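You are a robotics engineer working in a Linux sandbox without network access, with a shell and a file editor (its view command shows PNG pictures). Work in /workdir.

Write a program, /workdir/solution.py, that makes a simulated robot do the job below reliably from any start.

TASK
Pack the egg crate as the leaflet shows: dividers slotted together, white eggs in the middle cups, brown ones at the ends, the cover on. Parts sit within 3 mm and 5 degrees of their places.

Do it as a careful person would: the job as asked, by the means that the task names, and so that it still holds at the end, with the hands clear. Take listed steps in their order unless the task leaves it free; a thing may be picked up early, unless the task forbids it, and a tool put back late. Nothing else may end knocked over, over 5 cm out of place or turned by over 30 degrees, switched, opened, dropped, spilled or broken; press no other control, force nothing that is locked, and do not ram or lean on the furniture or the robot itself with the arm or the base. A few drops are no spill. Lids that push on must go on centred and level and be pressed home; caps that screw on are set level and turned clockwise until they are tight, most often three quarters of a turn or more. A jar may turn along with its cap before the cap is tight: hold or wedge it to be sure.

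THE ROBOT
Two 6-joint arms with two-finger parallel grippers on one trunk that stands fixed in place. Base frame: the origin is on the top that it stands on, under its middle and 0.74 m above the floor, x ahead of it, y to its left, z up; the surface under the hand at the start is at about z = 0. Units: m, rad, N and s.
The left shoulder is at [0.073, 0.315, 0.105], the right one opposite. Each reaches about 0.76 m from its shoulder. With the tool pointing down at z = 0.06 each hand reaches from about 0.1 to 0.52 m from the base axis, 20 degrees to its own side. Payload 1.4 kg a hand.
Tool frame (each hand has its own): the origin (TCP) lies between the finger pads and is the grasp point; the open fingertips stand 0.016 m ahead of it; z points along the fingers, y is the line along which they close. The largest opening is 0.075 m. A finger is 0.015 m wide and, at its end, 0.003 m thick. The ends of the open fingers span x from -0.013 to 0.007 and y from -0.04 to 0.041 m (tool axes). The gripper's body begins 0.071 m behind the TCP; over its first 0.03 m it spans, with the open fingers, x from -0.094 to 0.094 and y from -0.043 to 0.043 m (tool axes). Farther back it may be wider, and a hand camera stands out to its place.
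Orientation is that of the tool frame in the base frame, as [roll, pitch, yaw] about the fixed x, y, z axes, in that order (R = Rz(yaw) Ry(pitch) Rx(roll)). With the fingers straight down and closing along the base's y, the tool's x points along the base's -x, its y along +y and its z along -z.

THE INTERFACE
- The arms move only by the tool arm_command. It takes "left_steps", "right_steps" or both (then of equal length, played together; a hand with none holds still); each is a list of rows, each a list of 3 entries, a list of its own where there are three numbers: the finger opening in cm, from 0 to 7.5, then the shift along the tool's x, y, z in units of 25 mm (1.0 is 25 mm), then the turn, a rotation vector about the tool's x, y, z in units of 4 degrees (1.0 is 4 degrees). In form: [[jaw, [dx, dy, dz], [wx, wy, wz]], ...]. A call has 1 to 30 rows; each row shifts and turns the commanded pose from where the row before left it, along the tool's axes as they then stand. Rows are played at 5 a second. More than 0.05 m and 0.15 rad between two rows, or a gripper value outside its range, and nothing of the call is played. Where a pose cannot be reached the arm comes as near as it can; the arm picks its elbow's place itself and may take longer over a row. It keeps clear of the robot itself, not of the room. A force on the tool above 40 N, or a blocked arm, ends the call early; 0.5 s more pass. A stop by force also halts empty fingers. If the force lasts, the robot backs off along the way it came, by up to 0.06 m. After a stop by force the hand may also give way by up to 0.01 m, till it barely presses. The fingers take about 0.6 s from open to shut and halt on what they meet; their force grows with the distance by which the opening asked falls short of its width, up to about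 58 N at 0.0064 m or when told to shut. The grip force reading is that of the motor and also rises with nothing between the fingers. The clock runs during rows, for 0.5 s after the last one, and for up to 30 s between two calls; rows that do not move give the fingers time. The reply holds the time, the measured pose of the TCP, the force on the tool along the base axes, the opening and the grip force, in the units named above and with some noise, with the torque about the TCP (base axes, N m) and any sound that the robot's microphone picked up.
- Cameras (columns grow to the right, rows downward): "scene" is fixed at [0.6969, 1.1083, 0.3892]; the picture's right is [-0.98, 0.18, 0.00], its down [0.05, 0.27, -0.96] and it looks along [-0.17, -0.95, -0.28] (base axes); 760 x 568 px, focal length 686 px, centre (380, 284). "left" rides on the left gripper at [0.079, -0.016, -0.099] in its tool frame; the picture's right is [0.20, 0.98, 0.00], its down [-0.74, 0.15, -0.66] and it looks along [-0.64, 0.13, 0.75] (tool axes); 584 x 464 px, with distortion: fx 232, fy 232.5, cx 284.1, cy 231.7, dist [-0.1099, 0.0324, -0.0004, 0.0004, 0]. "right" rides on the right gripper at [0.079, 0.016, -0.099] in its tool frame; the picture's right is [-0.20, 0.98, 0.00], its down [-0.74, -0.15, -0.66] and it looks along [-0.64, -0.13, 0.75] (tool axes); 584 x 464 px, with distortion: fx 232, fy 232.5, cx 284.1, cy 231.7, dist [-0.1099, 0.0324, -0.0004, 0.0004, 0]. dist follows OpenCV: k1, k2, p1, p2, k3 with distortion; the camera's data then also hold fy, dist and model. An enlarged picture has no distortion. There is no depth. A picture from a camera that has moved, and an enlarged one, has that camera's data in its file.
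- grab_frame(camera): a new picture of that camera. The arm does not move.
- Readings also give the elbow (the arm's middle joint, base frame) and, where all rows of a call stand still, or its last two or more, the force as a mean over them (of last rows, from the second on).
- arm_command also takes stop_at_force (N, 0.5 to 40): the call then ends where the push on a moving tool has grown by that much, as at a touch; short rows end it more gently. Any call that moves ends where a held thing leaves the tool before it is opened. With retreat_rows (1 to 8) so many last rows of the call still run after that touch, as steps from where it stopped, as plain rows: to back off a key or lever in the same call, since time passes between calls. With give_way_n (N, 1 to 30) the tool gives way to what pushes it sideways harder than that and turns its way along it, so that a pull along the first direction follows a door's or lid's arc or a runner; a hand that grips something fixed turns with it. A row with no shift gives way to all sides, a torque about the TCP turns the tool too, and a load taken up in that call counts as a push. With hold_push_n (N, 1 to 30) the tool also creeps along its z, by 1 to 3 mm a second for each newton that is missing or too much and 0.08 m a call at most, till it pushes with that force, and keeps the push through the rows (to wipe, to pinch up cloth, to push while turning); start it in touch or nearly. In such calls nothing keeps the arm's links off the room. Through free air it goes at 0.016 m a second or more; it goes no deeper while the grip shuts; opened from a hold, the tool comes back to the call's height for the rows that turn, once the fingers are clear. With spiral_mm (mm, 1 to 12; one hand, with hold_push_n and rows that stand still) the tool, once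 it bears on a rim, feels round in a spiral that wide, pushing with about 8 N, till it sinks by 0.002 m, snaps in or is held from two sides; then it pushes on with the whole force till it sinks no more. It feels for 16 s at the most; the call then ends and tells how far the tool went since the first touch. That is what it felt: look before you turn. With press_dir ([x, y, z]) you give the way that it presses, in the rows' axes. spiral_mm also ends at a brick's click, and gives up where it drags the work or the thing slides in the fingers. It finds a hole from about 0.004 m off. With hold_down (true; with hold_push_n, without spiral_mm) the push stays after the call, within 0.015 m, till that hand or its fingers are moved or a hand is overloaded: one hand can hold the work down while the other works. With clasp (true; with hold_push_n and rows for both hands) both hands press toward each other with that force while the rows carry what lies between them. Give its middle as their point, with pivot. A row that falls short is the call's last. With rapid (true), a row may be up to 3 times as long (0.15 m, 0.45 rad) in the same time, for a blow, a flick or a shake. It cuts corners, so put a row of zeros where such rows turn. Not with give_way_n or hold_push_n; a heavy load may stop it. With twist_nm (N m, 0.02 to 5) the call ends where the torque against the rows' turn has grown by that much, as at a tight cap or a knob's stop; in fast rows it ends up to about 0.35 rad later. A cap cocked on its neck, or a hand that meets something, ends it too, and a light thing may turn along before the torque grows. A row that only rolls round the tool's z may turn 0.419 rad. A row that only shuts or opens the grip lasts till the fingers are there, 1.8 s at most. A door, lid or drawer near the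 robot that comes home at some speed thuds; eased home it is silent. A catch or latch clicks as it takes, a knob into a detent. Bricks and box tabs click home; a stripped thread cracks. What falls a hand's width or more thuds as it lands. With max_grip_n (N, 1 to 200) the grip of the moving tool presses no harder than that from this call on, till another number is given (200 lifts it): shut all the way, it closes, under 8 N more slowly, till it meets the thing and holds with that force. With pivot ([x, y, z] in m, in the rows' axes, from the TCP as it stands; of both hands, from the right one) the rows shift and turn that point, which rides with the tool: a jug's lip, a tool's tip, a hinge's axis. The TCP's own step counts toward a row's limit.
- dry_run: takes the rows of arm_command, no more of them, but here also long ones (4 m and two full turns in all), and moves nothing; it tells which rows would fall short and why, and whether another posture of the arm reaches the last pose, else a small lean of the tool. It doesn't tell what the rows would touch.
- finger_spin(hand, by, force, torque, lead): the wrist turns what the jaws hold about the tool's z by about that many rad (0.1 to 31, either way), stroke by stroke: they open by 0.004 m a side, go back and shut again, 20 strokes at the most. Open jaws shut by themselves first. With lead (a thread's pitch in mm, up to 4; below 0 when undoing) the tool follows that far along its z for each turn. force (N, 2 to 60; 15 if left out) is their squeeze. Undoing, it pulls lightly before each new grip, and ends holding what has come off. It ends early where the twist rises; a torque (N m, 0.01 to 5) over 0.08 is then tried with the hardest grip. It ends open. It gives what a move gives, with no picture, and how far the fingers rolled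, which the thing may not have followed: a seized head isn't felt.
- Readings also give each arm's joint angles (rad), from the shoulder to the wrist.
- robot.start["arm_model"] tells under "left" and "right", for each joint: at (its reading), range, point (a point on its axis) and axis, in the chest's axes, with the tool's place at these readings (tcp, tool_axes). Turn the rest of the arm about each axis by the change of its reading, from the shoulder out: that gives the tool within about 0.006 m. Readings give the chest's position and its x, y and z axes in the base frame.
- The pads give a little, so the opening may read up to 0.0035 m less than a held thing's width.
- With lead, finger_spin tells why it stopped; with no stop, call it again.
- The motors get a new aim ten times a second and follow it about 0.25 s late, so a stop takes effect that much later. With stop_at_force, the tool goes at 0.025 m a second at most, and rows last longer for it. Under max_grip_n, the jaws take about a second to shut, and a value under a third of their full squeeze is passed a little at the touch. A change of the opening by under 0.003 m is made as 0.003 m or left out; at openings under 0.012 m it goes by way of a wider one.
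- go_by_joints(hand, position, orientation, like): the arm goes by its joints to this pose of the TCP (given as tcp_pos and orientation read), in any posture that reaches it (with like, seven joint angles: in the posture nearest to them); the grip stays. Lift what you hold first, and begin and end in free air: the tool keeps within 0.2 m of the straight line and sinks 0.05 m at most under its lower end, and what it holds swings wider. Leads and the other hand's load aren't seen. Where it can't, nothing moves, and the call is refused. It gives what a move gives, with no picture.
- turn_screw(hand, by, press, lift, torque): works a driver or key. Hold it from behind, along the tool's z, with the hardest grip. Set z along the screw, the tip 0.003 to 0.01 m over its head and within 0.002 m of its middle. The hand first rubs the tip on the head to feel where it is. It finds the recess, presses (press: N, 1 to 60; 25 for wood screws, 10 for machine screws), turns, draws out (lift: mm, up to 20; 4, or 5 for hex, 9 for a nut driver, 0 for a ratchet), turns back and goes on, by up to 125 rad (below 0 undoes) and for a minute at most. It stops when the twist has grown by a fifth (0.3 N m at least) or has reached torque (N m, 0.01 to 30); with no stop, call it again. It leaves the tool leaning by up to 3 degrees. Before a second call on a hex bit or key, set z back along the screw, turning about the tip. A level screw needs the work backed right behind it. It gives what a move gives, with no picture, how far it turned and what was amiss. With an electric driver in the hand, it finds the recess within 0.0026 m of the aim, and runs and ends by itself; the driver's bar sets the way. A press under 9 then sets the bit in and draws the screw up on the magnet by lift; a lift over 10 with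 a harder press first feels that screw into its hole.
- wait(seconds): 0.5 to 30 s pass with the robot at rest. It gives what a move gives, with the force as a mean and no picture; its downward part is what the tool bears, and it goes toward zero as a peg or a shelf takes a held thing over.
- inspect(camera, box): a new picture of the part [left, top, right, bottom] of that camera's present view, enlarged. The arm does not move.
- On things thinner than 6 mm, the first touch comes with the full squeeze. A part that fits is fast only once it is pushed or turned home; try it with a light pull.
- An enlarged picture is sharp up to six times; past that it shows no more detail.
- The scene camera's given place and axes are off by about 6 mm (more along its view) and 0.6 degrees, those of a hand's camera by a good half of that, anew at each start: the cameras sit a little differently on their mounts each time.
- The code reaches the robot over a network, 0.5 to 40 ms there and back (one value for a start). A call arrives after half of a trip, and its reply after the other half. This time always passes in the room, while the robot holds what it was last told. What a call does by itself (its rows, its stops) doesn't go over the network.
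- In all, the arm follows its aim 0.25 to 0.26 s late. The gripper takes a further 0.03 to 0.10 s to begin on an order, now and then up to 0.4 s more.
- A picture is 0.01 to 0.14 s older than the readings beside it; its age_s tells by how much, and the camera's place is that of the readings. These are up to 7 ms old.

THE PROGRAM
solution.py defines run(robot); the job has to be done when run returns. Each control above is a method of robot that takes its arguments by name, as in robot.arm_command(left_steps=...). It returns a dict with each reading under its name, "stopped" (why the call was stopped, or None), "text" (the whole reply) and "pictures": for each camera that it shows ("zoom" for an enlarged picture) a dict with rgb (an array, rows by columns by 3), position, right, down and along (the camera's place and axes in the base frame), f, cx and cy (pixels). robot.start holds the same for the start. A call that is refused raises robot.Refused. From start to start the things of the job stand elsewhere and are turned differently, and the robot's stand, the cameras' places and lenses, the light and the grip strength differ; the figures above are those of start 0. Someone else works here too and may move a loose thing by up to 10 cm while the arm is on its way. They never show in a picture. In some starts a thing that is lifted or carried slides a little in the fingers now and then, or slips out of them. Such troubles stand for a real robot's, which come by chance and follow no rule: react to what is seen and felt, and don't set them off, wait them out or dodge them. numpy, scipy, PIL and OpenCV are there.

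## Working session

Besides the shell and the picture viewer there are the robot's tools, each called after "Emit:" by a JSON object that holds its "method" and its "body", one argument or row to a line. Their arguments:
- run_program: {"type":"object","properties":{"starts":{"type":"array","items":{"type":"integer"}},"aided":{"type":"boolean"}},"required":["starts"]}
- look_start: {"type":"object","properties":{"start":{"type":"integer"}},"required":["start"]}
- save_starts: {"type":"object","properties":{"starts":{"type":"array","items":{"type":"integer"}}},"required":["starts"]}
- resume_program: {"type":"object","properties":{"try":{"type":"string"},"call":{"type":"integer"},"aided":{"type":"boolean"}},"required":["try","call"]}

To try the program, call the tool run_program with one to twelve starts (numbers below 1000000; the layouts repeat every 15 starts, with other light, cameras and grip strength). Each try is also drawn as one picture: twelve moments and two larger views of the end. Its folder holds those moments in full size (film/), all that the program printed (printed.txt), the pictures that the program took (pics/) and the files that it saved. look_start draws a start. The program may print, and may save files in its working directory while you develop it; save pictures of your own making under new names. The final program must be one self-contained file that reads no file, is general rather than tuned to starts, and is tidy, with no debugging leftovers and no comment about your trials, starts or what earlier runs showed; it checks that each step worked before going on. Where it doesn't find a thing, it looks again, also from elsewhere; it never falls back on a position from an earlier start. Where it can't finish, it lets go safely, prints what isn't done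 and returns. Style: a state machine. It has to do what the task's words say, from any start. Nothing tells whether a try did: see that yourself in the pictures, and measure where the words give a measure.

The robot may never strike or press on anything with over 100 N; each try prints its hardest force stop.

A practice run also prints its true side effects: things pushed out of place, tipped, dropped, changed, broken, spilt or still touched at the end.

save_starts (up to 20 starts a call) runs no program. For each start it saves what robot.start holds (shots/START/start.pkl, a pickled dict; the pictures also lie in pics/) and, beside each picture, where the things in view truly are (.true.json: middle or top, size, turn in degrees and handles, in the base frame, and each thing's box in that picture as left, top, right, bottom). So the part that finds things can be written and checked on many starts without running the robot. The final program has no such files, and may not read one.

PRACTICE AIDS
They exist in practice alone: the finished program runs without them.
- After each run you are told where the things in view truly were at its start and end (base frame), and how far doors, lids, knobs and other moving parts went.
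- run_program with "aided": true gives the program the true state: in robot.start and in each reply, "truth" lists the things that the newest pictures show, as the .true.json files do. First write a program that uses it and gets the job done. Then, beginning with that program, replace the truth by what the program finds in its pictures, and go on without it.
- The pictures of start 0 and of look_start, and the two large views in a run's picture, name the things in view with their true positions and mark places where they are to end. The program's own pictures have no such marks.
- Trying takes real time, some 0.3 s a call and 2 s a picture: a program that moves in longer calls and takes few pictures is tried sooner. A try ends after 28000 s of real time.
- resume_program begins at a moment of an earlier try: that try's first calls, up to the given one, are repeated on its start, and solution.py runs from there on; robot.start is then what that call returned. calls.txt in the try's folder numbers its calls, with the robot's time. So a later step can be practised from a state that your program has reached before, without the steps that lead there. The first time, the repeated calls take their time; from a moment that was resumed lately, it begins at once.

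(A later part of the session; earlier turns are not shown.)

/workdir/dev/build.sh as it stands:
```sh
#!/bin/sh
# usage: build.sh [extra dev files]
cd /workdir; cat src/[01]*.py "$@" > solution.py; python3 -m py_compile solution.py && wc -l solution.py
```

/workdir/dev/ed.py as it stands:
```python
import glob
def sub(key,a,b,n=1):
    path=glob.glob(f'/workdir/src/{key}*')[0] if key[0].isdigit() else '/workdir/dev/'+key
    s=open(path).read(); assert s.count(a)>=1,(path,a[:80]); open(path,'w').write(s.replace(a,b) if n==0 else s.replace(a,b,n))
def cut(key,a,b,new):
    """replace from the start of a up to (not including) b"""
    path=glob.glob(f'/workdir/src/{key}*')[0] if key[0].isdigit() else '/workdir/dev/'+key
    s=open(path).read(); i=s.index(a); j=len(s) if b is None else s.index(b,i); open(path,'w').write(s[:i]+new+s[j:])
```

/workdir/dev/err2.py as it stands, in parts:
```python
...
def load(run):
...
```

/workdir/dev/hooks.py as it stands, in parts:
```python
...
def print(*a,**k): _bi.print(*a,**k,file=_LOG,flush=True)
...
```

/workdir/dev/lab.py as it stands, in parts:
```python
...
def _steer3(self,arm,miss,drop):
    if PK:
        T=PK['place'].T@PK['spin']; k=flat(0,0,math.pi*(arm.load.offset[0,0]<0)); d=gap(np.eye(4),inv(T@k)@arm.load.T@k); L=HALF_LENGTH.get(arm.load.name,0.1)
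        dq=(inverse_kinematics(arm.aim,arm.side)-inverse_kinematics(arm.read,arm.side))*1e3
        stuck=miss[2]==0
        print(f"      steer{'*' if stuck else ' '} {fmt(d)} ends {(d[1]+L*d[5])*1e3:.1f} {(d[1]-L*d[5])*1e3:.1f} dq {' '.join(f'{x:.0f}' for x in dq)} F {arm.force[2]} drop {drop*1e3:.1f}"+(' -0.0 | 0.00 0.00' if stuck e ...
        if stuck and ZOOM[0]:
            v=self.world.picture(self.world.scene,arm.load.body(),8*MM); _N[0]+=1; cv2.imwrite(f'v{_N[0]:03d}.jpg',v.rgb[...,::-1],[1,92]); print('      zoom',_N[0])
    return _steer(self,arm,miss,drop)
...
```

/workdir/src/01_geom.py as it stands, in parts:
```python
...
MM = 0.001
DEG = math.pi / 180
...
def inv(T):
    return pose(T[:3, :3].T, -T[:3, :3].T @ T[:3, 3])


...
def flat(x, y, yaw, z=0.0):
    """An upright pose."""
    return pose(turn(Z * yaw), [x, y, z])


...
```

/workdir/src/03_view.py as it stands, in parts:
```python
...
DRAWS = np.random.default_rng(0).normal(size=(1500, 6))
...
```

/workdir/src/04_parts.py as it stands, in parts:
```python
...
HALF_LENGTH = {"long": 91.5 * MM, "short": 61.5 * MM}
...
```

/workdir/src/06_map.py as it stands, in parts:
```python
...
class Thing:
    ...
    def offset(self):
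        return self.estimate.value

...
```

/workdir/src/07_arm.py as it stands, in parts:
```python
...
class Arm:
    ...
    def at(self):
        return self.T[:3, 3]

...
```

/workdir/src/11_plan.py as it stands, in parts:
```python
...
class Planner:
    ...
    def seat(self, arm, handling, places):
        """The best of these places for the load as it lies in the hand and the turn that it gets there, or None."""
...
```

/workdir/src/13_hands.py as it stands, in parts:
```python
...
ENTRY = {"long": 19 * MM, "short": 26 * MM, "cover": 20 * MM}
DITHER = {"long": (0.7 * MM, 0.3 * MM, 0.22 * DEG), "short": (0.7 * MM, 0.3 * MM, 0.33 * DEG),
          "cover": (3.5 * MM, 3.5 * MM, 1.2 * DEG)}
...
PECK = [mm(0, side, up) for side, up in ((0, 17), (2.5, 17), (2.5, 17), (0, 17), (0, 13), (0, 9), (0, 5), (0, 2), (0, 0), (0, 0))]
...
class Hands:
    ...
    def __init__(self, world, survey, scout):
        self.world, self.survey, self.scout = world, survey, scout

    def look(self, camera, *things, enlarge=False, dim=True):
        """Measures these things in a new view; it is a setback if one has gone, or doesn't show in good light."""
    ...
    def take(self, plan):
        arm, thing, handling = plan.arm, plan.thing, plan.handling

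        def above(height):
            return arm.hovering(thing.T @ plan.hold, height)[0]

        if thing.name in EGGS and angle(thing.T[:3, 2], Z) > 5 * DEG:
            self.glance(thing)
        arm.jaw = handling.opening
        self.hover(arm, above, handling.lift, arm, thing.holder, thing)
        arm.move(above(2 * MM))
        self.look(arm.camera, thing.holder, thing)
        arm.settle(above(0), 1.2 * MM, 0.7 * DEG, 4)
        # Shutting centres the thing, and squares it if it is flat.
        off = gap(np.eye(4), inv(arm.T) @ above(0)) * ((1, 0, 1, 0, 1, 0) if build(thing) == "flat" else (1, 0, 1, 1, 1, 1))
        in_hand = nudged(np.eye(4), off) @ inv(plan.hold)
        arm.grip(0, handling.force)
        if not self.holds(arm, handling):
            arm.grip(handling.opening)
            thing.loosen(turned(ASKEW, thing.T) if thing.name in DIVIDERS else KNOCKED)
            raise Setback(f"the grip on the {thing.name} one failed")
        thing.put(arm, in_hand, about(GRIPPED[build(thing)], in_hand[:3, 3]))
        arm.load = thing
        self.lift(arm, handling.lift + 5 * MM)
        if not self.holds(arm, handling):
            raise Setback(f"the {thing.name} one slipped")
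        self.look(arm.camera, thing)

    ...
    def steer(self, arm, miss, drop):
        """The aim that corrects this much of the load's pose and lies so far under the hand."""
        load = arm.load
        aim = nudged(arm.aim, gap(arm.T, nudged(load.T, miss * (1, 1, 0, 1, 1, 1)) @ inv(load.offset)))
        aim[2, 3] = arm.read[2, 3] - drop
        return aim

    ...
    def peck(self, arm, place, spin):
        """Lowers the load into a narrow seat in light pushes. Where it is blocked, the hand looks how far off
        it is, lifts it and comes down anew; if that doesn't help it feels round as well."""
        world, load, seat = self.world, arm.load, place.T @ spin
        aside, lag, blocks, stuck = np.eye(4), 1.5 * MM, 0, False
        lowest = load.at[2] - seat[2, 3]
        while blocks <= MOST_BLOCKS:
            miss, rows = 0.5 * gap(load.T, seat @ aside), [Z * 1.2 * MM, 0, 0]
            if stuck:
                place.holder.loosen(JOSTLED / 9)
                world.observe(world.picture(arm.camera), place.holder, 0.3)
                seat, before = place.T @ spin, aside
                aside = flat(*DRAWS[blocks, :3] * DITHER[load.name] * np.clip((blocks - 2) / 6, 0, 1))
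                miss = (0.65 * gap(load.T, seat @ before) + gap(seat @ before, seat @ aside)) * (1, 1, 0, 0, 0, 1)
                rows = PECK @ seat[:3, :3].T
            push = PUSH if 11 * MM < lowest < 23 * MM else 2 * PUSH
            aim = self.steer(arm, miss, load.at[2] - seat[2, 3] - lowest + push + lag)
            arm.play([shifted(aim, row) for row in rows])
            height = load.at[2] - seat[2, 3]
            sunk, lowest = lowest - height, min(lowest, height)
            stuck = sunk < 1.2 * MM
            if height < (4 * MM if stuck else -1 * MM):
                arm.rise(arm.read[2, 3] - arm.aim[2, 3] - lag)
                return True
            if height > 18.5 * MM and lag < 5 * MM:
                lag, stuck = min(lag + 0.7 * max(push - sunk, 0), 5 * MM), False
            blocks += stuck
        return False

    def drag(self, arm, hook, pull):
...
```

```bash
cd /workdir; cp -r src bak/src_048; python3 - <<'E'
exec(open('/workdir/dev/ed.py').read())
sub('13','''DITHER = {"long": (0.7 * MM, 0.3 * MM, 0.22 * DEG), "short": (0.7 * MM, 0.3 * MM, 0.33 * DEG),''','''DITHER = {"long": (0.7 * MM, 0.3 * MM, 0.3 * DEG), "short": (0.7 * MM, 0.3 * MM, 0.45 * DEG),''')
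sub('13','''        self.world, self.survey, self.scout = world, survey, scout
''','''        self.world, self.survey, self.scout = world, survey, scout
        self.blocks = 0
''')
sub('13','''        arm.load = thing
''','''        arm.load, self.blocks = thing, 0
''')
sub('13','''                aside = flat(*DRAWS[blocks, :3] * DITHER[load.name] * np.clip((blocks - 2) / 6, 0, 1))
                miss = (0.65 *''','''                aside = near @ flat(*DRAWS[self.blocks, :3] * DITHER[load.name] * np.clip((self.blocks - 1) / 6, 0, 1)) @ inv(near)
                miss = (0.4 *''')
sub('13','''        lowest = load.at[2] - seat[2, 3]
''','''        lowest = load.at[2] - seat[2, 3]
        near = flat(math.copysign(HALF_LENGTH.get(load.name, 0.0), load.offset[0, 0]), 0, 0)
''')
sub('13','''            blocks += stuck
''','''            blocks += stuck
            self.blocks += stuck
''')
E
sh dev/build.sh dev/hooks.py dev/job.py dev/lab.py
```

```text
2604 solution.py
```

Emit:
{"method": "run_program", "body": {
  "starts": [33,31,32,34,36,37,38,39,40,41,43,44],
  "aided": true
}}

```text
start 33: the program ran to its end; ended at 383 s after 303 calls; force stops 0; side effects: none; picture: runs/049_start33/film.png
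truly, at the start (base frame, m): egg crate middle [0.463, 0.164, 0.014], turned 70.0 degrees; long divider middle [0.583, 0.435, 0.019], turned -135.0 degrees; short divider middle [0.52, 0.499, 0.019], turned -135.0 degrees; short divider middle [0.552, 0.467, 0.019], turned -135.0 degrees; brown hen egg middle [0.211, 0.015, 0.038], turned -135.0 degrees; white hen egg middle [0.267, 0.07, 0.038], turned -135.0 degrees; brown hen egg middle [0.033, -0.156, 0.022], turned -47.0 degrees; brown hen egg middle [0.211, 0.125, 0.038], turned -135.0 degrees; white hen egg middle [0.101, 0.015, 0.038], turned -135.0 degrees; brown hen egg middle [0.156, 0.07, 0.038], turned -135.0 degrees; crate cover middle [0.803, 0.331, 0.047], turned 13.0 degrees; leaflet middle [0.544, -0.077, 0.133], turned -135.0 degrees
truly, at the end (base frame, m): egg crate middle [0.462, 0.164, 0.014], turned 70.0 degrees; long divider middle [0.462, 0.163, 0.024], turned -110.0 degrees; short divider middle [0.473, 0.192, 0.024], turned 159.0 degrees; short divider middle [0.451, 0.136, 0.024], turned 160.0 degrees; brown hen egg middle [0.211, 0.015, 0.038], turned -135.0 degrees; white hen egg middle [0.267, 0.07, 0.038], turned -135.0 degrees; brown hen egg middle [0.033, -0.156, 0.022], turned -47.0 degrees; brown hen egg middle [0.211, 0.125, 0.038], turned -135.0 degrees; white hen egg middle [0.101, 0.015, 0.038], turned -135.0 degrees; brown hen egg middle [0.156, 0.07, 0.038], turned -135.0 degrees; crate cover middle [0.803, 0.331, 0.047], turned 13.0 degrees; leaflet middle [0.544, -0.077, 0.133], turned -135.0 degrees
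setbacks 4 reseats 0 open ['brown', 'brown', 'white', 'white', 'brown', 'brown', 'cover'] calls 303 cpu 63

start 31: the program ran to its end; ended at 198 s after 152 calls; force stops 0; side effects: none; picture: runs/049_start31/film.png
truly, at the start (base frame, m): egg crate middle [0.403, 0.153, 0.014], turned -126.0 degrees; long divider middle [0.583, 0.435, 0.019], turned -135.0 degrees; short divider middle [0.52, 0.499, 0.019], turned -135.0 degrees; short divider middle [0.552, 0.467, 0.019], turned -135.0 degrees; brown hen egg middle [0.211, 0.015, 0.038], turned -135.0 degrees; white hen egg middle [0.267, 0.07, 0.038], turned -135.0 degrees; brown hen egg middle [0.156, -0.04, 0.038], turned -135.0 degrees; brown hen egg middle [0.211, 0.125, 0.038], turned -135.0 degrees; white hen egg middle [0.101, 0.015, 0.038], turned -135.0 degrees; brown hen egg middle [0.156, 0.07, 0.038], turned -135.0 degrees; crate cover middle [0.758, 0.305, 0.047], turned 93.0 degrees; leaflet middle [0.516, -0.074, 0.133], turned -126.0 degrees
truly, at the end (base frame, m): egg crate middle [0.403, 0.153, 0.014], turned -126.0 degrees; long divider middle [0.403, 0.153, 0.024], turned -126.0 degrees; short divider middle [0.42, 0.178, 0.024], turned 144.0 degrees; short divider middle [0.385, 0.129, 0.024], turned 143.0 degrees; brown hen egg middle [0.211, 0.015, 0.038], turned -135.0 degrees; white hen egg middle [0.267, 0.07, 0.038], turned -135.0 degrees; brown hen egg middle [0.156, -0.04, 0.038], turned -135.0 degrees; brown hen egg middle [0.211, 0.125, 0.038], turned -135.0 degrees; white hen egg middle [0.101, 0.015, 0.038], turned -135.0 degrees; brown hen egg middle [0.156, 0.07, 0.038], turned -135.0 degrees; crate cover middle [0.758, 0.305, 0.047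], turned 93.0 degrees; leaflet middle [0.516, -0.074, 0.133], turned -126.0 degrees
setbacks 0 reseats 0 open ['brown', 'brown', 'white', 'white', 'brown', 'brown', 'cover'] calls 152 cpu 33

start 32: the program ran to its end; ended at 175 s after 141 calls; force stops 0; side effects: none; picture: runs/049_start32/film.png
truly, at the start (base frame, m): egg crate middle [0.405, 0.184, 0.014], turned -94.0 degrees; long divider middle [0.583, 0.364, 0.019], turned -135.0 degrees; short divider middle [0.52, 0.428, 0.019], turned -135.0 degrees; short divider middle [0.552, 0.396, 0.019], turned -135.0 degrees; brown hen egg middle [0.211, -0.056, 0.038], turned -135.0 degrees; white hen egg middle [0.267, -0.001, 0.038], turned -135.0 degrees; brown hen egg middle [0.156, -0.111, 0.038], turned -135.0 degrees; brown hen egg middle [0.211, 0.054, 0.038], turned -135.0 degrees; white hen egg middle [0.101, -0.056, 0.038], turned -135.0 degrees; brown hen egg middle [0.156, -0.001, 0.038], turned -135.0 degrees; crate cover middle [0.778, 0.288, 0.047], turned -179.0 degrees; leaflet middle [0.57, -0.136, 0.133], turned -134.0 degrees
truly, at the end (base frame, m): egg crate middle [0.404, 0.184, 0.014], turned -94.0 degrees; long divider middle [0.404, 0.184, 0.024], turned 86.0 degrees; short divider middle [0.402, 0.154, 0.024], turned 176.0 degrees; short divider middle [0.406, 0.213, 0.024], turned 176.0 degrees; brown hen egg middle [0.211, -0.056, 0.038], turned -135.0 degrees; white hen egg middle [0.267, -0.001, 0.038], turned -135.0 degrees; brown hen egg middle [0.156, -0.111, 0.038], turned -135.0 degrees; brown hen egg middle [0.211, 0.054, 0.038], turned -135.0 degrees; white hen egg middle [0.101, -0.056, 0.038], turned -135.0 degrees; brown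 hen egg middle [0.156, -0.001, 0.038], turned -135.0 degrees; crate cover middle [0.778, 0.288, 0.047], turned -179.0 degrees; leaflet middle [0.57, -0.136, 0.133], turned -134.0 degrees
setbacks 0 reseats 0 open ['brown', 'brown', 'white', 'white', 'brown', 'brown', 'cover'] calls 141 cpu 31

start 34: the program ran to its end; ended at 214 s after 172 calls; force stops 0; side effects: none; picture: runs/049_start34/film.png
truly, at the start (base frame, m): egg crate middle [0.391, 0.246, 0.014], turned -112.0 degrees; long divider middle [0.583, 0.435, 0.019], turned -135.0 degrees; short divider middle [0.52, 0.499, 0.019], turned -135.0 degrees; short divider middle [0.552, 0.467, 0.019], turned -135.0 degrees; brown hen egg middle [0.211, 0.015, 0.038], turned -135.0 degrees; white hen egg middle [0.267, 0.07, 0.038], turned -135.0 degrees; brown hen egg middle [0.156, -0.04, 0.038], turned -135.0 degrees; brown hen egg middle [0.211, 0.125, 0.038], turned -135.0 degrees; white hen egg middle [0.101, 0.015, 0.038], turned -135.0 degrees; brown hen egg middle [0.156, 0.07, 0.038], turned -135.0 degrees; crate cover middle [0.747, 0.358, 0.047], turned -147.0 degrees; leaflet middle [0.499, -0.087, 0.133], turned -138.0 degrees
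truly, at the end (base frame, m): egg crate middle [0.389, 0.246, 0.014], turned -111.0 degrees; long divider middle [0.389, 0.246, 0.024], turned -111.0 degrees; short divider middle [0.4, 0.274, 0.024], turned 158.0 degrees; short divider middle [0.379, 0.218, 0.024], turned 159.0 degrees; brown hen egg middle [0.211, 0.015, 0.038], turned -135.0 degrees; white hen egg middle [0.267, 0.07, 0.038], turned -135.0 degrees; brown hen egg middle [0.156, -0.04, 0.038], turned -135.0 degrees; brown hen egg middle [0.211, 0.125, 0.038], turned -135.0 degrees; white hen egg middle [0.101, 0.015, 0.038], turned -135.0 degrees; brown hen egg middle [0.156, 0.07, 0.038], turned -135.0 degrees; crate cover middle [0.747, 0.358, 0.047], turned -147.0 degrees; leaflet middle [0.499, -0.087, 0.133], turned -138.0 degrees
setbacks 1 reseats 0 open ['brown', 'brown', 'white', 'white', 'brown', 'brown', 'cover'] calls 172 cpu 37

start 36: the program ran to its end; ended at 247 s after 206 calls; force stops 0; side effects: none; picture: runs/049_start36/film.png
truly, at the start (base frame, m): egg crate middle [0.451, 0.149, 0.014], turned 54.0 degrees; long divider middle [0.583, 0.435, 0.019], turned -135.0 degrees; short divider middle [0.52, 0.499, 0.019], turned -135.0 degrees; short divider middle [0.552, 0.467, 0.019], turned -135.0 degrees; brown hen egg middle [0.211, 0.015, 0.038], turned -135.0 degrees; white hen egg middle [0.267, 0.07, 0.038], turned -135.0 degrees; brown hen egg middle [0.156, -0.04, 0.038], turned -135.0 degrees; brown hen egg middle [0.264, 0.327, 0.028], turned 132.0 degrees; white hen egg middle [0.101, 0.015, 0.038], turned -135.0 degrees; brown hen egg middle [0.156, 0.07, 0.038], turned -135.0 degrees; crate cover middle [0.735, 0.329, 0.047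], turned -61.0 degrees; leaflet middle [0.507, -0.114, 0.133], turned -133.0 degrees
truly, at the end (base frame, m): egg crate middle [0.451, 0.149, 0.014], turned 54.0 degrees; long divider middle [0.451, 0.149, 0.024], turned -126.0 degrees; short divider middle [0.469, 0.173, 0.024], turned 144.0 degrees; short divider middle [0.433, 0.125, 0.024], turned 144.0 degrees; brown hen egg middle [0.211, 0.015, 0.038], turned -135.0 degrees; white hen egg middle [0.267, 0.07, 0.038], turned -135.0 degrees; brown hen egg middle [0.156, -0.04, 0.038], turned -135.0 degrees; brown hen egg middle [0.264, 0.327, 0.028], turned 132.0 degrees; white hen egg middle [0.101, 0.015, 0.038], turned -135.0 degrees; brown hen egg middle [0.156, 0.07, 0.038], turned -135.0 degrees; crate cover middle [0.735, 0.329, 0.047], turned -61.0 degrees; leaflet middle [0.507, -0.114, 0.133], turned -133.0 degrees
setbacks 1 reseats 1 open ['brown', 'brown', 'white', 'white', 'brown', 'brown', 'cover'] calls 206 cpu 45

start 37: the program ran to its end; ended at 144 s after 116 calls; force stops 0; side effects: none; picture: runs/049_start37/film.png
truly, at the start (base frame, m): egg crate middle [0.435, 0.182, 0.014], turned 41.0 degrees; long divider middle [0.583, 0.364, 0.019], turned -135.0 degrees; short divider middle [0.52, 0.428, 0.019], turned -135.0 degrees; short divider middle [0.552, 0.396, 0.019], turned -135.0 degrees; brown hen egg middle [0.211, -0.056, 0.038], turned -135.0 degrees; white hen egg middle [0.267, -0.001, 0.038], turned -135.0 degrees; brown hen egg middle [0.156, -0.111, 0.038], turned -135.0 degrees; brown hen egg middle [0.211, 0.054, 0.038], turned -135.0 degrees; white hen egg middle [0.101, -0.056, 0.038], turned -135.0 degrees; brown hen egg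 middle [0.156, -0.001, 0.038], turned -135.0 degrees; crate cover middle [0.774, 0.342, 0.047], turned 122.0 degrees; leaflet middle [0.525, -0.143, 0.133], turned -131.0 degrees
truly, at the end (base frame, m): egg crate middle [0.435, 0.182, 0.014], turned 41.0 degrees; long divider middle [0.435, 0.181, 0.024], turned -139.0 degrees; short divider middle [0.458, 0.201, 0.024], turned 131.0 degrees; short divider middle [0.413, 0.162, 0.024], turned 131.0 degrees; brown hen egg middle [0.211, -0.056, 0.038], turned -135.0 degrees; white hen egg middle [0.267, -0.001, 0.038], turned -135.0 degrees; brown hen egg middle [0.156, -0.111, 0.038], turned -135.0 degrees; brown hen egg middle [0.211, 0.054, 0.038], turned -135.0 degrees; white hen egg middle [0.101, -0.056, 0.038], turned -135.0 degrees; brown hen egg middle [0.156, -0.001, 0.038], turned -135.0 degrees; crate cover middle [0.774, 0.342, 0.047], turned 122.0 degrees; leaflet middle [0.525, -0.143, 0.133], turned -131.0 degrees
setbacks 0 reseats 0 open ['brown', 'brown', 'white', 'white', 'brown', 'brown', 'cover'] calls 116 cpu 31

start 38: the program ran to its end; ended at 194 s after 154 calls; force stops 0; side effects: none; picture: runs/049_start38/film.png
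truly, at the start (base frame, m): egg crate middle [0.277, 0.104, 0.014], turned 13.0 degrees; long divider middle [0.305, 0.32, 0.019], turned -90.0 degrees; short divider middle [0.215, 0.32, 0.019], turned -90.0 degrees; short divider middle [0.26, 0.32, 0.019], turned -90.0 degrees; brown hen egg middle [0.499, -0.245, 0.022], turned 99.0 degrees; white hen egg middle [0.339, -0.162, 0.038], turned -90.0 degrees; brown hen egg middle [0.251, -0.388, 0.021], turned -92.0 degrees; brown hen egg middle [0.261, -0.162, 0.038], turned -90.0 degrees; white hen egg middle [0.261, -0.318, 0.038], turned -90.0 degrees; brown hen egg middle [0.261, -0.24, 0.038], turned -90.0 degrees; crate cover middle [0.465, 0.387, 0.047], turned 133.0 degrees; leaflet middle [0.618, -0.171, 0.133], turned -93.0 degrees
truly, at the end (base frame, m): egg crate middle [0.277, 0.104, 0.014], turned 13.0 degrees; long divider middle [0.277, 0.103, 0.024], turned -167.0 degrees; short divider middle [0.306, 0.111, 0.024], turned 103.0 degrees; short divider middle [0.248, 0.097, 0.024], turned 104.0 degrees; brown hen egg middle [0.499, -0.245, 0.022], turned 99.0 degrees; white hen egg middle [0.339, -0.162, 0.038], turned -90.0 degrees; brown hen egg middle [0.251, -0.388, 0.021], turned -92.0 degrees; brown hen egg middle [0.261, -0.162, 0.038], turned -90.0 degrees; white hen egg middle [0.261, -0.318, 0.038], turned -90.0 degrees; brown hen egg middle [0.261, -0.24, 0.038], turned -90.0 degrees; crate cover middle [0.465, 0.387, 0.047], turned 133.0 degrees; leaflet middle [0.618, -0.171, 0.133], turned -93.0 degrees
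setbacks 0 reseats 0 open ['brown', 'brown', 'white', 'white', 'brown', 'brown', 'cover'] calls 154 cpu 42

start 39: the program ran to its end; ended at 176 s after 150 calls; force stops 0; side effects: none; picture: runs/049_start39/film.png
truly, at the start (base frame, m): egg crate middle [0.428, 0.185, 0.014], turned -59.0 degrees; long divider middle [0.583, 0.364, 0.019], turned -135.0 degrees; short divider middle [0.52, 0.428, 0.019], turned -135.0 degrees; short divider middle [0.552, 0.396, 0.019], turned -135.0 degrees; brown hen egg middle [0.211, -0.056, 0.038], turned -135.0 degrees; white hen egg middle [0.267, -0.001, 0.038], turned -135.0 degrees; brown hen egg middle [0.156, -0.111, 0.038], turned -135.0 degrees; brown hen egg middle [0.332, 0.161, 0.023], turned -90.0 degrees; white hen egg middle [0.101, -0.056, 0.038], turned -135.0 degrees; brown hen egg middle [0.156, -0.001, 0.038], turned -135.0 degrees; crate cover middle [0.734, 0.197, 0.047], turned 47.0 degrees; leaflet middle [0.527, -0.087, 0.133], turned -136.0 degrees
truly, at the end (base frame, m): egg crate middle [0.428, 0.185, 0.014], turned -59.0 degrees; long divider middle [0.428, 0.185, 0.024], turned 121.0 degrees; short divider middle [0.443, 0.159, 0.024], turned -149.0 degrees; short divider middle [0.412, 0.211, 0.024], turned -149.0 degrees; brown hen egg middle [0.211, -0.056, 0.038], turned -135.0 degrees; white hen egg middle [0.267, -0.001, 0.038], turned -135.0 degrees; brown hen egg middle [0.156, -0.111, 0.038], turned -135.0 degrees; brown hen egg middle [0.332, 0.161, 0.023], turned -90.0 degrees; white hen egg middle [0.101, -0.056, 0.038], turned -135.0 degrees; brown hen egg middle [0.156, -0.001, 0.038], turned -135.0 degrees; crate cover middle [0.734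, 0.197, 0.047], turned 47.0 degrees; leaflet middle [0.527, -0.087, 0.133], turned -136.0 degrees
setbacks 1 reseats 0 open ['brown', 'brown', 'white', 'white', 'brown', 'brown', 'cover'] calls 150 cpu 31

start 40: the program ran to its end; ended at 210 s after 158 calls; force stops 0; side effects: none; picture: runs/049_start40/film.png
truly, at the start (base frame, m): egg crate middle [0.49, 0.213, 0.014], turned 150.0 degrees; long divider middle [0.619, 0.4, 0.019], turned -135.0 degrees; short divider middle [0.555, 0.463, 0.019], turned -135.0 degrees; short divider middle [0.587, 0.431, 0.019], turned -135.0 degrees; brown hen egg middle [0.247, -0.021, 0.038], turned -135.0 degrees; white hen egg middle [0.302, 0.035, 0.038], turned -135.0 degrees; brown hen egg middle [0.195, -0.168, 0.021], turned -12.0 degrees; brown hen egg middle [0.247, 0.09, 0.038], turned -135.0 degrees; white hen egg middle [0.136, -0.021, 0.038], turned -135.0 degrees; brown hen egg middle [0.192, 0.035, 0.038], turned -135.0 degrees; crate cover middle [0.819, 0.236, 0.047], turned -84.0 degrees; leaflet middle [0.495, -0.159, 0.133], turned -143.0 degrees
truly, at the end (base frame, m): egg crate middle [0.49, 0.213, 0.014], turned 150.0 degrees; long divider middle [0.489, 0.212, 0.024], turned 150.0 degrees; short divider middle [0.515, 0.197, 0.024], turned -120.0 degrees; short divider middle [0.464, 0.227, 0.024], turned -120.0 degrees; brown hen egg middle [0.247, -0.021, 0.038], turned -135.0 degrees; white hen egg middle [0.302, 0.035, 0.038], turned -135.0 degrees; brown hen egg middle [0.195, -0.168, 0.021], turned -12.0 degrees; brown hen egg middle [0.247, 0.09, 0.038], turned -135.0 degrees; white hen egg middle [0.136, -0.021, 0.038], turned -135.0 degrees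; brown hen egg middle [0.192, 0.035, 0.038], turned -135.0 degrees; crate cover middle [0.819, 0.236, 0.047], turned -84.0 degrees; leaflet middle [0.495, -0.159, 0.133], turned -143.0 degrees
setbacks 0 reseats 0 open ['brown', 'brown', 'white', 'white', 'brown', 'brown', 'cover'] calls 158 cpu 44

start 41: the program ran to its end; ended at 161 s after 127 calls; force stops 0; side effects: none; picture: runs/049_start41/film.png
truly, at the start (base frame, m): egg crate middle [0.334, 0.289, 0.014], turned -134.0 degrees; long divider middle [0.513, 0.506, 0.019], turned -135.0 degrees; short divider middle [0.449, 0.569, 0.019], turned -135.0 degrees; short divider middle [0.481, 0.537, 0.019], turned -135.0 degrees; brown hen egg middle [0.141, 0.086, 0.038], turned -135.0 degrees; white hen egg middle [0.196, 0.141, 0.038], turned -135.0 degrees; brown hen egg middle [0.086, 0.03, 0.038], turned -135.0 degrees; brown hen egg middle [0.141, 0.196, 0.038], turned -135.0 degrees; white hen egg middle [0.03, 0.086, 0.038], turned -135.0 degrees; brown hen egg middle [0.086, 0.141, 0.038], turned -135.0 degrees; crate cover middle [0.635, 0.395, 0.047], turned -13.0 degrees; leaflet middle [0.372, -0.007, 0.133], turned -141.0 degrees
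truly, at the end (base frame, m): egg crate middle [0.334, 0.289, 0.014], turned -134.0 degrees; long divider middle [0.334, 0.288, 0.024], turned -134.0 degrees; short divider middle [0.354, 0.31, 0.024], turned 136.0 degrees; short divider middle [0.313, 0.267, 0.024], turned 136.0 degrees; brown hen egg middle [0.141, 0.086, 0.038], turned -135.0 degrees; white hen egg middle [0.196, 0.141, 0.038], turned -135.0 degrees; brown hen egg middle [0.086, 0.03, 0.038], turned -135.0 degrees; brown hen egg middle [0.141, 0.196, 0.038], turned -135.0 degrees; white hen egg middle [0.03, 0.086, 0.038], turned -135.0 degrees; brown hen egg middle [0.086, 0.141, 0.038], turned -135.0 degrees; crate cover middle [0.635, 0.395, 0.047], turned -13.0 degrees; leaflet middle [0.372, -0.007, 0.133], turned -141.0 degrees
setbacks 0 reseats 0 open ['brown', 'brown', 'white', 'white', 'brown', 'brown', 'cover'] calls 127 cpu 30

start 43: the program ran to its end; ended at 212 s after 157 calls; force stops 0; side effects: none; picture: runs/049_start43/film.png
truly, at the start (base frame, m): egg crate middle [0.329, 0.21, 0.014], turned 101.0 degrees; long divider middle [0.583, 0.364, 0.019], turned -135.0 degrees; short divider middle [0.52, 0.428, 0.019], turned -135.0 degrees; short divider middle [0.552, 0.396, 0.019], turned -135.0 degrees; brown hen egg middle [0.211, -0.056, 0.038], turned -135.0 degrees; white hen egg middle [0.267, -0.001, 0.038], turned -135.0 degrees; brown hen egg middle [0.253, -0.202, 0.028], turned -48.0 degrees; brown hen egg middle [0.211, 0.054, 0.038], turned -135.0 degrees; white hen egg middle [0.101, -0.056, 0.038], turned -135.0 degrees; brown hen egg middle [0.156, -0.001, 0.038], turned -135.0 degrees; crate cover middle [0.724, 0.17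, 0.047], turned -125.0 degrees; leaflet middle [0.522, -0.124, 0.133], turned -135.0 degrees
truly, at the end (base frame, m): egg crate middle [0.329, 0.21, 0.014], turned 101.0 degrees; long divider middle [0.329, 0.21, 0.024], turned 101.0 degrees; short divider middle [0.335, 0.18, 0.024], turned -169.0 degrees; short divider middle [0.323, 0.239, 0.024], turned -169.0 degrees; white hen egg middle [0.267, -0.001, 0.038], turned -135.0 degrees; brown hen egg middle [0.253, -0.202, 0.028], turned -48.0 degrees; brown hen egg middle [0.211, 0.054, 0.038], turned -135.0 degrees; white hen egg middle [0.101, -0.056, 0.038], turned -135.0 degrees; brown hen egg middle [0.156, -0.001, 0.038], turned -135.0 degrees; crate cover middle [0.724, 0.17, 0.047], turned -125.0 degrees; leaflet middle [0.522, -0.124, 0.133], turned -135.0 degrees
setbacks 0 reseats 0 open ['brown', 'brown', 'white', 'white', 'brown', 'brown', 'cover'] calls 157 cpu 44

start 44: the program ran to its end; ended at 181 s after 144 calls; force stops 0; side effects: none; picture: runs/049_start44/film.png
truly, at the start (base frame, m): egg crate middle [0.357, 0.267, 0.014], turned -80.0 degrees; long divider middle [0.583, 0.435, 0.019], turned -135.0 degrees; short divider middle [0.52, 0.499, 0.019], turned -135.0 degrees; short divider middle [0.552, 0.467, 0.019], turned -135.0 degrees; brown hen egg middle [0.211, 0.015, 0.038], turned -135.0 degrees; white hen egg middle [0.267, 0.07, 0.038], turned -135.0 degrees; brown hen egg middle [0.0, -0.13, 0.021], turned -145.0 degrees; brown hen egg middle [0.243, 0.188, 0.021], turned 21.0 degrees; white hen egg middle [0.101, 0.015, 0.038], turned -135.0 degrees; brown hen egg middle [0.156, 0.07, 0.038], turned -135.0 degrees; crate cover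 middle [0.752, 0.213, 0.047], turned 165.0 degrees; leaflet middle [0.48, -0.094, 0.133], turned -134.0 degrees
truly, at the end (base frame, m): egg crate middle [0.357, 0.267, 0.014], turned -80.0 degrees; long divider middle [0.358, 0.267, 0.024], turned 101.0 degrees; short divider middle [0.363, 0.237, 0.024], turned -169.0 degrees; short divider middle [0.353, 0.297, 0.024], turned -170.0 degrees; brown hen egg middle [0.211, 0.015, 0.038], turned -135.0 degrees; white hen egg middle [0.267, 0.07, 0.038], turned -135.0 degrees; brown hen egg middle [0.0, -0.13, 0.021], turned -145.0 degrees; brown hen egg middle [0.243, 0.188, 0.021], turned 21.0 degrees; white hen egg middle [0.101, 0.015, 0.038], turned -135.0 degrees; brown hen egg middle [0.156, 0.07, 0.038], turned -135.0 degrees; crate cover middle [0.752, 0.213, 0.047], turned 165.0 degrees; leaflet middle [0.48, -0.094, 0.133], turned -134.0 degrees
setbacks 0 reseats 0 open ['brown', 'brown', 'white', 'white', 'brown', 'brown', 'cover'] calls 144 cpu 39
```

```bash
cd /workdir; cat > dev/pk2.py <<'E'
import sys,glob,re
import numpy as np
for d in sorted(glob.glob(f'/workdir/runs/{int(sys.argv[1]):03d}_start*')):
    L=open(d+'/log.txt').read().split('\n'); cur=None; print(d[-2:],end=' ')
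    for l in L+['== end']:
        if cur and (l.startswith('==') or 'grip' in l):
            R=np.array(cur['r']); b=R[:,-1]>0; ins=R[(R[:,2]<13.5)]
            s=f"{cur['n']} r{cur['rad']} b{b.sum():2d}"
            if b.sum()>1: s+=f" sd {R[b,0].std():.1f} {R[b,1].std():.1f} {R[b,5].std():.2f}"
            s+=' X' if cur['x'] or not len(ins) else f" in: al {ins[0,0]:.1f} near {ins[0,6]:.1f} far {ins[0,7]:.1f}"
            print('\n   ',s,end=''); cur=None
        m=re.match(r' *PECK (\w+) radial in seat \[ *(\S+)',l)
        if m: cur=dict(n=m[1][:2],rad=f'{float(m[2]):+.1f}',r=[],x=0)
        m=re.match(r' *steer(.) \((.*?) \| (.*?)\) ends (\S+) (\S+)',l)
        if m and cur: cur['r'].append([float(x) for x in (m[2]+' '+m[3]).split()]+[float(m[4]),float(m[5]),m[1]=='*'])
        if 'Setback' in l or 'sit well' in l:
            if cur: cur['x']=1
            if "go in" not in l: print('\n    !',l,end='')
    print()
E
python3 dev/pk2.py 49
```

```text
31 
    lo r-0.2 b 5 sd 0.1 0.5 0.11 in: al -0.7 near -0.8 far -0.5
    sh r-1.0 b 1 in: al -0.0 near 0.8 far 0.1
    sh r-0.9 b 8 sd 0.9 0.6 0.23 in: al 1.1 near 0.4 far -0.4
32 
    lo r-0.2 b 5 sd 0.3 0.4 0.14 in: al -0.8 near -1.0 far -0.2
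    sh r-1.0 b 1 in: al -0.2 near -0.5 far -1.0
    sh r-0.9 b 5 sd 0.1 0.6 0.06 in: al -0.8 near -0.2 far -0.1
33 
    lo r-0.0 b 0 in: al -0.4 near -0.2 far 0.1
    sh r-1.0 b12 sd 1.1 0.4 0.25 X
    sh r-1.0 b12 sd 1.4 1.0 0.41 X
    sh r-1.0 b12 sd 2.1 0.7 0.36 X
    sh r-1.0 b 1 in: al 0.5 near 0.7 far -0.8
    sh r-1.0 b12 sd 1.3 0.2 0.28 X
    sh r-1.0 b10 sd 1.4 0.4 0.29 in: al -0.8 near 0.7 far -0.1
34 
    lo r-0.2 b12 sd 0.6 0.7 0.18 X
    lo r-0.2 b 0 in: al -0.1 near 0.2 far -0.6
    sh r-1.0 b 6 sd 0.5 0.4 0.21 in: al -0.5 near -0.0 far -0.8
    sh r-1.0 b 0 in: al -0.2 near -0.2 far -0.0
36 
    lo r-0.2 b 3 sd 0.1 0.4 0.04 in: al 1.6 near 0.1 far 0.6
    ! Setback: the grip on the short one failed.
    sh r-1.0 b 3 sd 0.5 0.3 0.02 in: al 0.7 near -0.1 far -0.0
    ! The short one doesn't sit well.
    sh r-1.0 b 0 in: al -1.0 near -0.4 far -0.6
    sh r-0.9 b 2 sd 0.3 0.1 0.02 in: al 0.0 near -0.7 far -0.6
37 
    lo r-0.5 b 0 in: al -0.1 near 0.6 far 0.2
    sh r-0.9 b 0 in: al -0.3 near -0.1 far 0.1
    sh r-0.8 b 0 in: al -0.1 near -1.2 far -0.5
38 
    lo r-0.6 b 9 sd 0.6 0.9 0.23 in: al -1.8 near -1.1 far -0.8
    sh r-0.9 b 2 sd 0.4 0.2 0.02 in: al -0.1 near -0.6 far -0.2
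    sh r-0.8 b 0 in: al -0.3 near -0.5 far -0.7
39 
    lo r-0.8 b12 sd 1.0 1.0 0.23 X
    lo r-0.8 b 0 in: al -0.7 near -1.0 far -0.5
    sh r-0.7 b 0 in: al -0.1 near 0.1 far 0.2
    sh r-0.6 b 0 in: al -0.1 near 0.0 far 0.1
40 
    lo r-0.9 b 0 in: al 0.3 near -0.3 far -0.8
    sh r-0.3 b 0 in: al -1.1 near -0.2 far 0.3
    sh r-0.3 b 7 sd 0.2 0.3 0.25 in: al 0.8 near -0.6 far -0.7
41 
    lo r-0.7 b 6 sd 0.7 0.4 0.16 in: al -1.0 near -1.0 far -1.0
    sh r-0.8 b 0 in: al -0.7 near -0.3 far -0.4
    sh r-0.7 b 1 in: al -0.8 near -0.3 far -0.5
43 
    lo r-0.5 b 4 sd 0.9 0.4 0.08 in: al 0.2 near 0.6 far 0.8
    sh r-0.9 b 2 sd 0.0 0.2 0.05 in: al -0.8 near 0.3 far 0.8
    sh r-0.8 b 0 in: al 0.2 near -0.1 far -0.6
44 
    lo r-0.3 b 1 in: al -0.5 near 0.5 far 0.8
    sh r-1.0 b 3 sd 0.6 0.2 0.04 in: al 0.1 near -0.3 far -0.1
    sh r-0.9 b 0 in: al -0.1 near 0.0 far 0.0
```

```bash
cd /workdir; p(){ grep -E "PECK|steer|HELD|Setback|PLAN" runs/049_start$1/log.txt | sed 's/^ *//; s/ -0.0 | 0.00 0.00$//; s/steer//; s/ dq.*F/ F/' | cut -c1-100; }; p 34 | head -34; p 39 | head -34; p 33 | sed -n 78,150p
```

```text
PLAN left long at [573.39 432.78   6.04] BY_EDGE cost 1.94 tilt 25 -> long [379.52 244.46  10.82]
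HELD long est-true [-0.84 -0.16  0.31] yaw 0.1 tilt 1/1.0
HELD long est-true [-1.42 -0.12  0.54] yaw -0.1 tilt 1/0.6
HELD long est-true [-1.   -0.36  0.84] yaw -0.1 tilt 2/0.1
PECK long radial in seat [-0.22  0.98  0.  ] hold x 20.8 q [-0.32  0.19  1.6   1.04  0.43 -1.51]
  (0.9 0.4 23.8 | 0.19 -0.01 -0.09) ends 0.3 0.6 F 0.1 drop 7.5
  (0.4 -0.1 18.1 | 0.10 0.05 -0.19) ends -0.4 0.2 F -0.1 drop 4.5
  (-0.1 0.0 15.3 | 0.10 0.05 -0.19) ends -0.3 0.4 F 0.6 drop 4.5
* (1.0 -0.0 14.0 | 0.06 -0.00 0.08) ends 0.1 -0.2 F 1.0 drop 4.2
* (0.7 0.1 14.2 | -0.22 0.04 0.21) ends 0.4 -0.3 F 2.8 drop 4.4
* (0.8 0.5 14.0 | -0.16 -0.14 -0.05) ends 0.4 0.6 F 2.5 drop 4.2
* (0.9 0.4 13.8 | -0.27 -0.13 -0.16) ends 0.1 0.6 F 3.5 drop 4.4
* (-1.3 1.8 16.9 | 0.02 0.72 -0.26) ends 1.4 2.2 F 2.8 drop 7.4
* (-0.1 -0.3 15.5 | -0.35 0.34 -0.35) ends -0.9 0.2 F 4.3 drop 6.0
* (0.3 -0.4 15.0 | -0.23 0.19 -0.07) ends -0.5 -0.3 F 4.6 drop 5.5
* (0.6 -0.2 15.0 | -0.17 0.17 0.09) ends -0.1 -0.3 F 3.7 drop 5.5
* (-0.2 1.6 16.5 | 0.11 0.55 0.02) ends 1.7 1.6 F 5.3 drop 7.0
* (0.4 -0.3 15.8 | -0.25 0.25 -0.21) ends -0.6 0.0 F 3.7 drop 6.3
* (0.6 0.1 15.4 | 0.11 0.18 0.11) ends 0.2 -0.1 F 3.5 drop 6.0
* (0.6 0.3 15.5 | 0.10 0.32 0.22) ends 0.7 -0.1 F 1.9 drop 6.0
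Setback: the long one doesn't go in.
HELD long est-true [-0.72  0.64  0.7 ] yaw 0.0 tilt 1/0.2
HELD long est-true [-0.49  0.65  0.79] yaw 0.1 tilt 1/0.9
HELD long est-true [-0.22  0.33  0.37] yaw 0.0 tilt 1/0.4
PECK long radial in seat [-0.2   0.98  0.  ] hold x 20.9 q [-0.33  0.2   1.59  1.05  0.45 -1.54]
  (-0.2 0.3 22.4 | -0.26 0.10 0.05) ends 0.3 0.2 F 0.3 drop 4.5
  (-1.0 1.9 21.7 | 0.21 0.22 0.09) ends 2.0 1.7 F 0.3 drop 6.1
  (-0.9 -0.0 17.5 | 0.01 0.21 0.08) ends 0.1 -0.2 F 0.8 drop 6.1
  (-0.3 0.1 14.9 | 0.12 0.23 0.14) ends 0.3 -0.2 F 0.2 drop 6.1
  (-0.1 -0.2 12.2 | 0.18 -0.06 0.25) ends 0.2 -0.6 F -0.1 drop 6.1
  (0.3 -0.5 9.3 | -0.13 0.04 -0.01) ends -0.5 -0.4 F 0.4 drop 9.1
  (0.5 0.2 3.4 | 0.03 0.04 -0.09) ends 0.0 0.3 F 0.7 drop 9.1
  (-0.2 0.1 0.9 | 0.13 0.04 -0.08) ends -0.1 0.2 F 3.1 drop 9.1
PLAN left short at [541.43 464.65   6.04] BY_EDGE cost 1.62 tilt 15 -> short [366.91 216.93  10.83]
PLAN left long at [583.01 363.02   5.84] BY_EDGE cost 1.90 tilt 25 -> long [427.23 185.36  11.06]
HELD long est-true [ 0.33 -0.25  1.35] yaw -0.5 tilt 1/0.6
HELD long est-true [0.46 0.77 0.71] yaw -0.2 tilt 1/0.4
HELD long est-true [-0.02 -0.05  0.54] yaw -0.1 tilt 0/0.3
PECK long radial in seat [-0.75 -0.66  0.  ] hold x 20.9 q [-0.21  0.31  1.48  0.89 -0.28  0.75]
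  (0.6 0.8 23.5 | -0.27 -0.13 -0.06) ends 0.7 0.9 F -0.4 drop 7.5
  (0.5 -1.1 17.1 | 0.00 -0.24 0.04) ends -1.1 -1.2 F -0.3 drop 4.5
* (-0.6 0.5 17.0 | 0.04 -0.15 -0.12) ends 0.3 0.7 F 0.6 drop 4.5
* (-0.6 1.0 16.9 | 0.06 -0.13 -0.07) ends 0.9 1.1 F 2.3 drop 4.5
* (-1.9 0.1 16.7 | -0.14 0.11 -0.09) ends -0.1 0.2 F 0.3 drop 4.6
* (-0.4 1.5 16.7 | 0.09 -0.10 -0.12) ends 1.3 1.7 F 4.1 drop 4.8
* (-0.1 1.9 16.8 | 0.05 -0.11 -0.25) ends 1.5 2.3 F 2.0 drop 4.9
* (-0.6 1.3 16.8 | 0.00 -0.08 -0.26) ends 0.9 1.7 F 3.1 drop 4.8
* (-1.0 1.0 16.9 | -0.00 0.05 0.09) ends 1.1 0.9 F 3.0 drop 5.0
* (1.2 0.7 16.9 | 0.03 -0.08 0.04) ends 0.8 0.6 F 2.0 drop 4.9
* (1.6 0.5 16.7 | -0.00 -0.11 -0.00) ends 0.5 0.5 F 1.3 drop 4.8
* (0.2 -1.2 16.8 | 0.07 -0.08 0.15) ends -1.0 -1.4 F 3.6 drop 4.9
* (-0.4 -1.5 16.4 | -0.06 0.15 0.59) ends -0.5 -2.4 F 0.7 drop 4.5
* (1.7 0.5 16.8 | 0.12 -0.12 0.29) ends 0.9 0.0 F 1.7 drop 4.9
Setback: the long one doesn't go in.
HELD long est-true [-0.06  0.46  1.18] yaw 0.1 tilt 1/0.6
HELD long est-true [0.44 0.31 0.48] yaw 0.2 tilt 1/1.0
HELD long est-true [ 0.39 -0.44 -0.39] yaw 0.1 tilt 0/0.1
PECK long radial in seat [-0.75 -0.66  0.  ] hold x 21.1 q [-0.21  0.31  1.48  0.9  -0.28  0.75]
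  (1.0 0.8 23.6 | 0.03 0.10 0.08) ends 0.9 0.7 F -0.7 drop 7.5
  (-1.0 -0.4 19.4 | -0.12 0.15 0.02) ends -0.4 -0.4 F 0.2 drop 5.8
  (-0.7 -0.5 16.2 | 0.04 -0.02 -0.03) ends -0.6 -0.4 F -0.1 drop 5.8
  (-0.3 -0.4 14.0 | 0.03 -0.02 -0.03) ends -0.5 -0.4 F 0.3 drop 5.8
  (-0.7 -0.8 12.5 | 0.03 -0.02 -0.15) ends -1.0 -0.5 F 0.0 drop 5.8
  (-0.6 -0.6 10.2 | 0.02 -0.02 -0.15) ends -0.9 -0.4 F 0.1 drop 8.8
  (-0.7 -0.2 5.3 | -0.13 0.09 -0.09) ends -0.4 -0.1 F -0.4 drop 8.8
  (-0.7 0.0 0.3 | -0.08 0.10 0.00) ends 0.0 0.0 F 0.8 drop 8.8
PLAN left short at [567.44 396.72   5.85] BY_EDGE cost 1.95 tilt 25 -> short [429.54 211.42  11.06]
HELD short est-true [0.07 0.65 0.36] yaw -0.0 tilt 1/0.4
HELD short est-true [-0.54  0.04  0.21] yaw 1.1 tilt 1/0.7
HELD short est-true [ 0.01 -0.03  0.31] yaw 1.0 tilt 1/0.3
PECK short radial in seat [-1.    0.04  0.  ] hold x 19.5 q [-0.4   0.41  1.31  0.87  0.02 -0.01]
  (-1.2 -0.6 31.3 | 0.23 0.23 0.04) ends -0.5 -0.6 F -0.1 drop 7.5
  (-1.0 -0.5 25.0 | 0.23 0.37 -0.02) ends -0.6 -0.5 F -0.3 drop 7.5
  (1.2 -1.3 18.2 | 0.11 -0.07 0.03) ends -1.3 -1.3 F 0.1 drop 4.5
  (-0.2 -0.9 16.4 | 0.12 -0.02 0.14) ends -0.8 -1.1 F -0.4 drop 4.5
* (0.2 -0.8 15.4 | 0.11 0.04 0.14) ends -0.7 -1.0 F 2.3 drop 4.5
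  (0.0 0.3 14.1 | -0.14 0.13 0.55) ends 0.9 -0.3 F 0.7 drop 4.5
  (0.5 -0.0 12.3 | -0.14 0.13 0.67) ends 0.7 -0.8 F -0.1 drop 4.5
  (0.8 -1.2 10.4 | -0.14 0.13 0.55) ends -0.6 -1.8 F 0.2 drop 7.5
  (1.0 -0.6 6.3 | -0.26 0.14 0.48) ends -0.1 -1.2 F -0.1 drop 7.5
  (0.2 -0.7 2.5 | -0.26 0.03 0.54) ends -0.1 -1.3 F 0.0 drop 7.5
  (-0.1 -1.2 0.3 | -0.04 0.02 0.52) ends -0.6 -1.7 F 0.3 drop 7.5
PLAN left short at [525.05 499.19   5.88] BY_EDGE cost 1.72 tilt 15 -> short [477.98 192.69  10.81]
HELD short est-true [0.35 0.08 1.67] yaw 1.0 tilt 1/0.4
HELD short est-true [0.11 0.66 0.04] yaw 0.6 tilt 1/0.6
HELD short est-true [ 0.27 -0.32  0.15] yaw 0.9 tilt 0/0.0
PECK short radial in seat [-0.99 -0.1   0.  ] hold x 18.7 q [-0.25  0.48  1.18  1.   -0.04  0.12]
  (-0.5 0.9 30.2 | -0.01 0.01 -0.06) ends 0.9 1.0 F -1.1 drop 7.5
  (0.3 0.4 25.4 | -0.04 -0.05 -0.06) ends 0.3 0.4 F 0.1 drop 8.4
  (-1.0 0.6 20.5 | -0.04 0.23 -0.07) ends 0.5 0.6 F -0.4 drop 6.2
  (-0.1 0.3 17.7 | -0.04 0.12 -0.06) ends 0.2 0.4 F 0.0 drop 6.2
  (-0.2 0.4 16.1 | -0.04 0.23 -0.07) ends 0.3 0.4 F 1.3 drop 6.2
* (-0.4 0.9 16.0 | -0.11 0.24 -0.03) ends 0.8 0.9 F 1.4 drop 6.2
* (-1.1 0.8 15.9 | -0.06 0.18 0.23) ends 1.1 0.6 F 2.9 drop 6.2
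* (-1.2 0.6 15.8 | -0.16 0.28 -0.28) ends 0.3 0.9 F 1.9 drop 6.2
* (1.8 1.0 15.5 | -0.09 -0.20 -0.02) ends 1.0 1.0 F 4.7 drop 6.2
* (1.5 0.8 15.5 | -0.11 -0.14 -0.09) ends 0.7 0.9 F 4.2 drop 6.3
* (-2.1 0.5 15.6 | -0.19 0.50 -0.07) ends 0.4 0.6 F 3.7 drop 6.4
* (-0.2 0.6 16.2 | -0.07 0.47 0.29) ends 1.0 0.3 F 4.3 drop 7.0
* (1.3 0.8 15.7 | -0.10 -0.04 0.06) ends 0.9 0.7 F 4.3 drop 6.5
* (1.6 0.5 15.7 | -0.07 -0.11 0.05) ends 0.6 0.5 F 3.6 drop 6.5
* (0.2 0.7 15.9 | -0.05 0.05 0.32) ends 1.0 0.3 F 3.1 drop 6.7
* (0.2 0.6 15.6 | 0.14 -0.12 0.84) ends 1.5 -0.3 F 3.5 drop 6.4
* (1.8 0.2 15.5 | 0.04 -0.31 0.34) ends 0.6 -0.1 F 5.4 drop 6.3
Setback: the short one doesn't go in.
HELD short est-true [ 0.18 -0.36  0.14] yaw 0.6 tilt 1/0.7
HELD short est-true [0.05 0.21 0.17] yaw 1.1 tilt 1/1.0
HELD short est-true [-0.29  0.37  0.07] yaw 0.8 tilt 0/0.2
PECK short radial in seat [-0.99 -0.1   0.  ] hold x 18.2 q [-0.25  0.48  1.18  1.   -0.04  0.13]
  (0.5 0.6 30.1 | 0.16 0.04 -0.20) ends 0.4 0.8 F -0.7 drop 7.5
  (0.2 0.1 24.2 | -0.21 0.12 -0.21) ends -0.1 0.4 F -0.4 drop 7.6
  (0.0 0.1 20.5 | -0.21 0.23 -0.21) ends -0.1 0.3 F 0.6 drop 6.2
  (0.1 -0.5 16.8 | -0.21 -0.05 0.02) ends -0.4 -0.5 F 0.3 drop 6.2
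* (-1.2 -0.2 15.8 | -0.17 0.31 -0.10) ends -0.3 -0.1 F 0.8 drop 6.2
* (-2.1 0.5 15.7 | 0.05 0.51 0.26) ends 0.8 0.2 F 1.5 drop 6.2
* (-1.2 0.9 15.4 | -0.03 0.57 -0.18) ends 0.8 1.1 F 3.8 drop 6.1
* (-0.2 0.9 15.0 | -0.19 0.99 -0.58) ends 0.3 1.5 F 2.7 drop 6.4
* (-0.1 1.0 15.2 | -0.06 0.66 -0.03) ends 0.9 1.0 F 3.2 drop 6.6
* (-1.8 0.4 15.4 | -0.06 0.63 -0.42) ends -0.0 0.9 F 2.3 drop 6.8
* (2.3 0.8 15.7 | 0.14 0.20 0.47) ends 1.3 0.3 F 4.2 drop 7.1
* (2.2 0.4 14.6 | 0.03 0.41 0.09) ends 0.5 0.3 F 3.1 drop 6.3
* (0.0 0.3 15.8 | -0.04 0.26 -0.17) ends 0.1 0.5 F 3.3 drop 7.5
* (0.4 -0.0 15.7 | -0.04 0.20 -0.12) ends -0.2 0.1 F 6.1 drop 7.5
  (-0.8 0.3 12.7 | 0.08 -0.04 0.35) ends 0.7 -0.1 F 0.8 drop 6.2
  (-0.6 0.0 8.4 | 0.08 -0.03 0.35) ends 0.4 -0.4 F 0.1 drop 9.2
  (-0.7 0.8 2.1 | 0.07 -0.15 0.24) ends 1.0 0.5 F 0.5 drop 9.2
  (-0.8 0.3 0.3 | 0.07 -0.26 0.24) ends 0.5 0.0 F 3.6 drop 9.2
```

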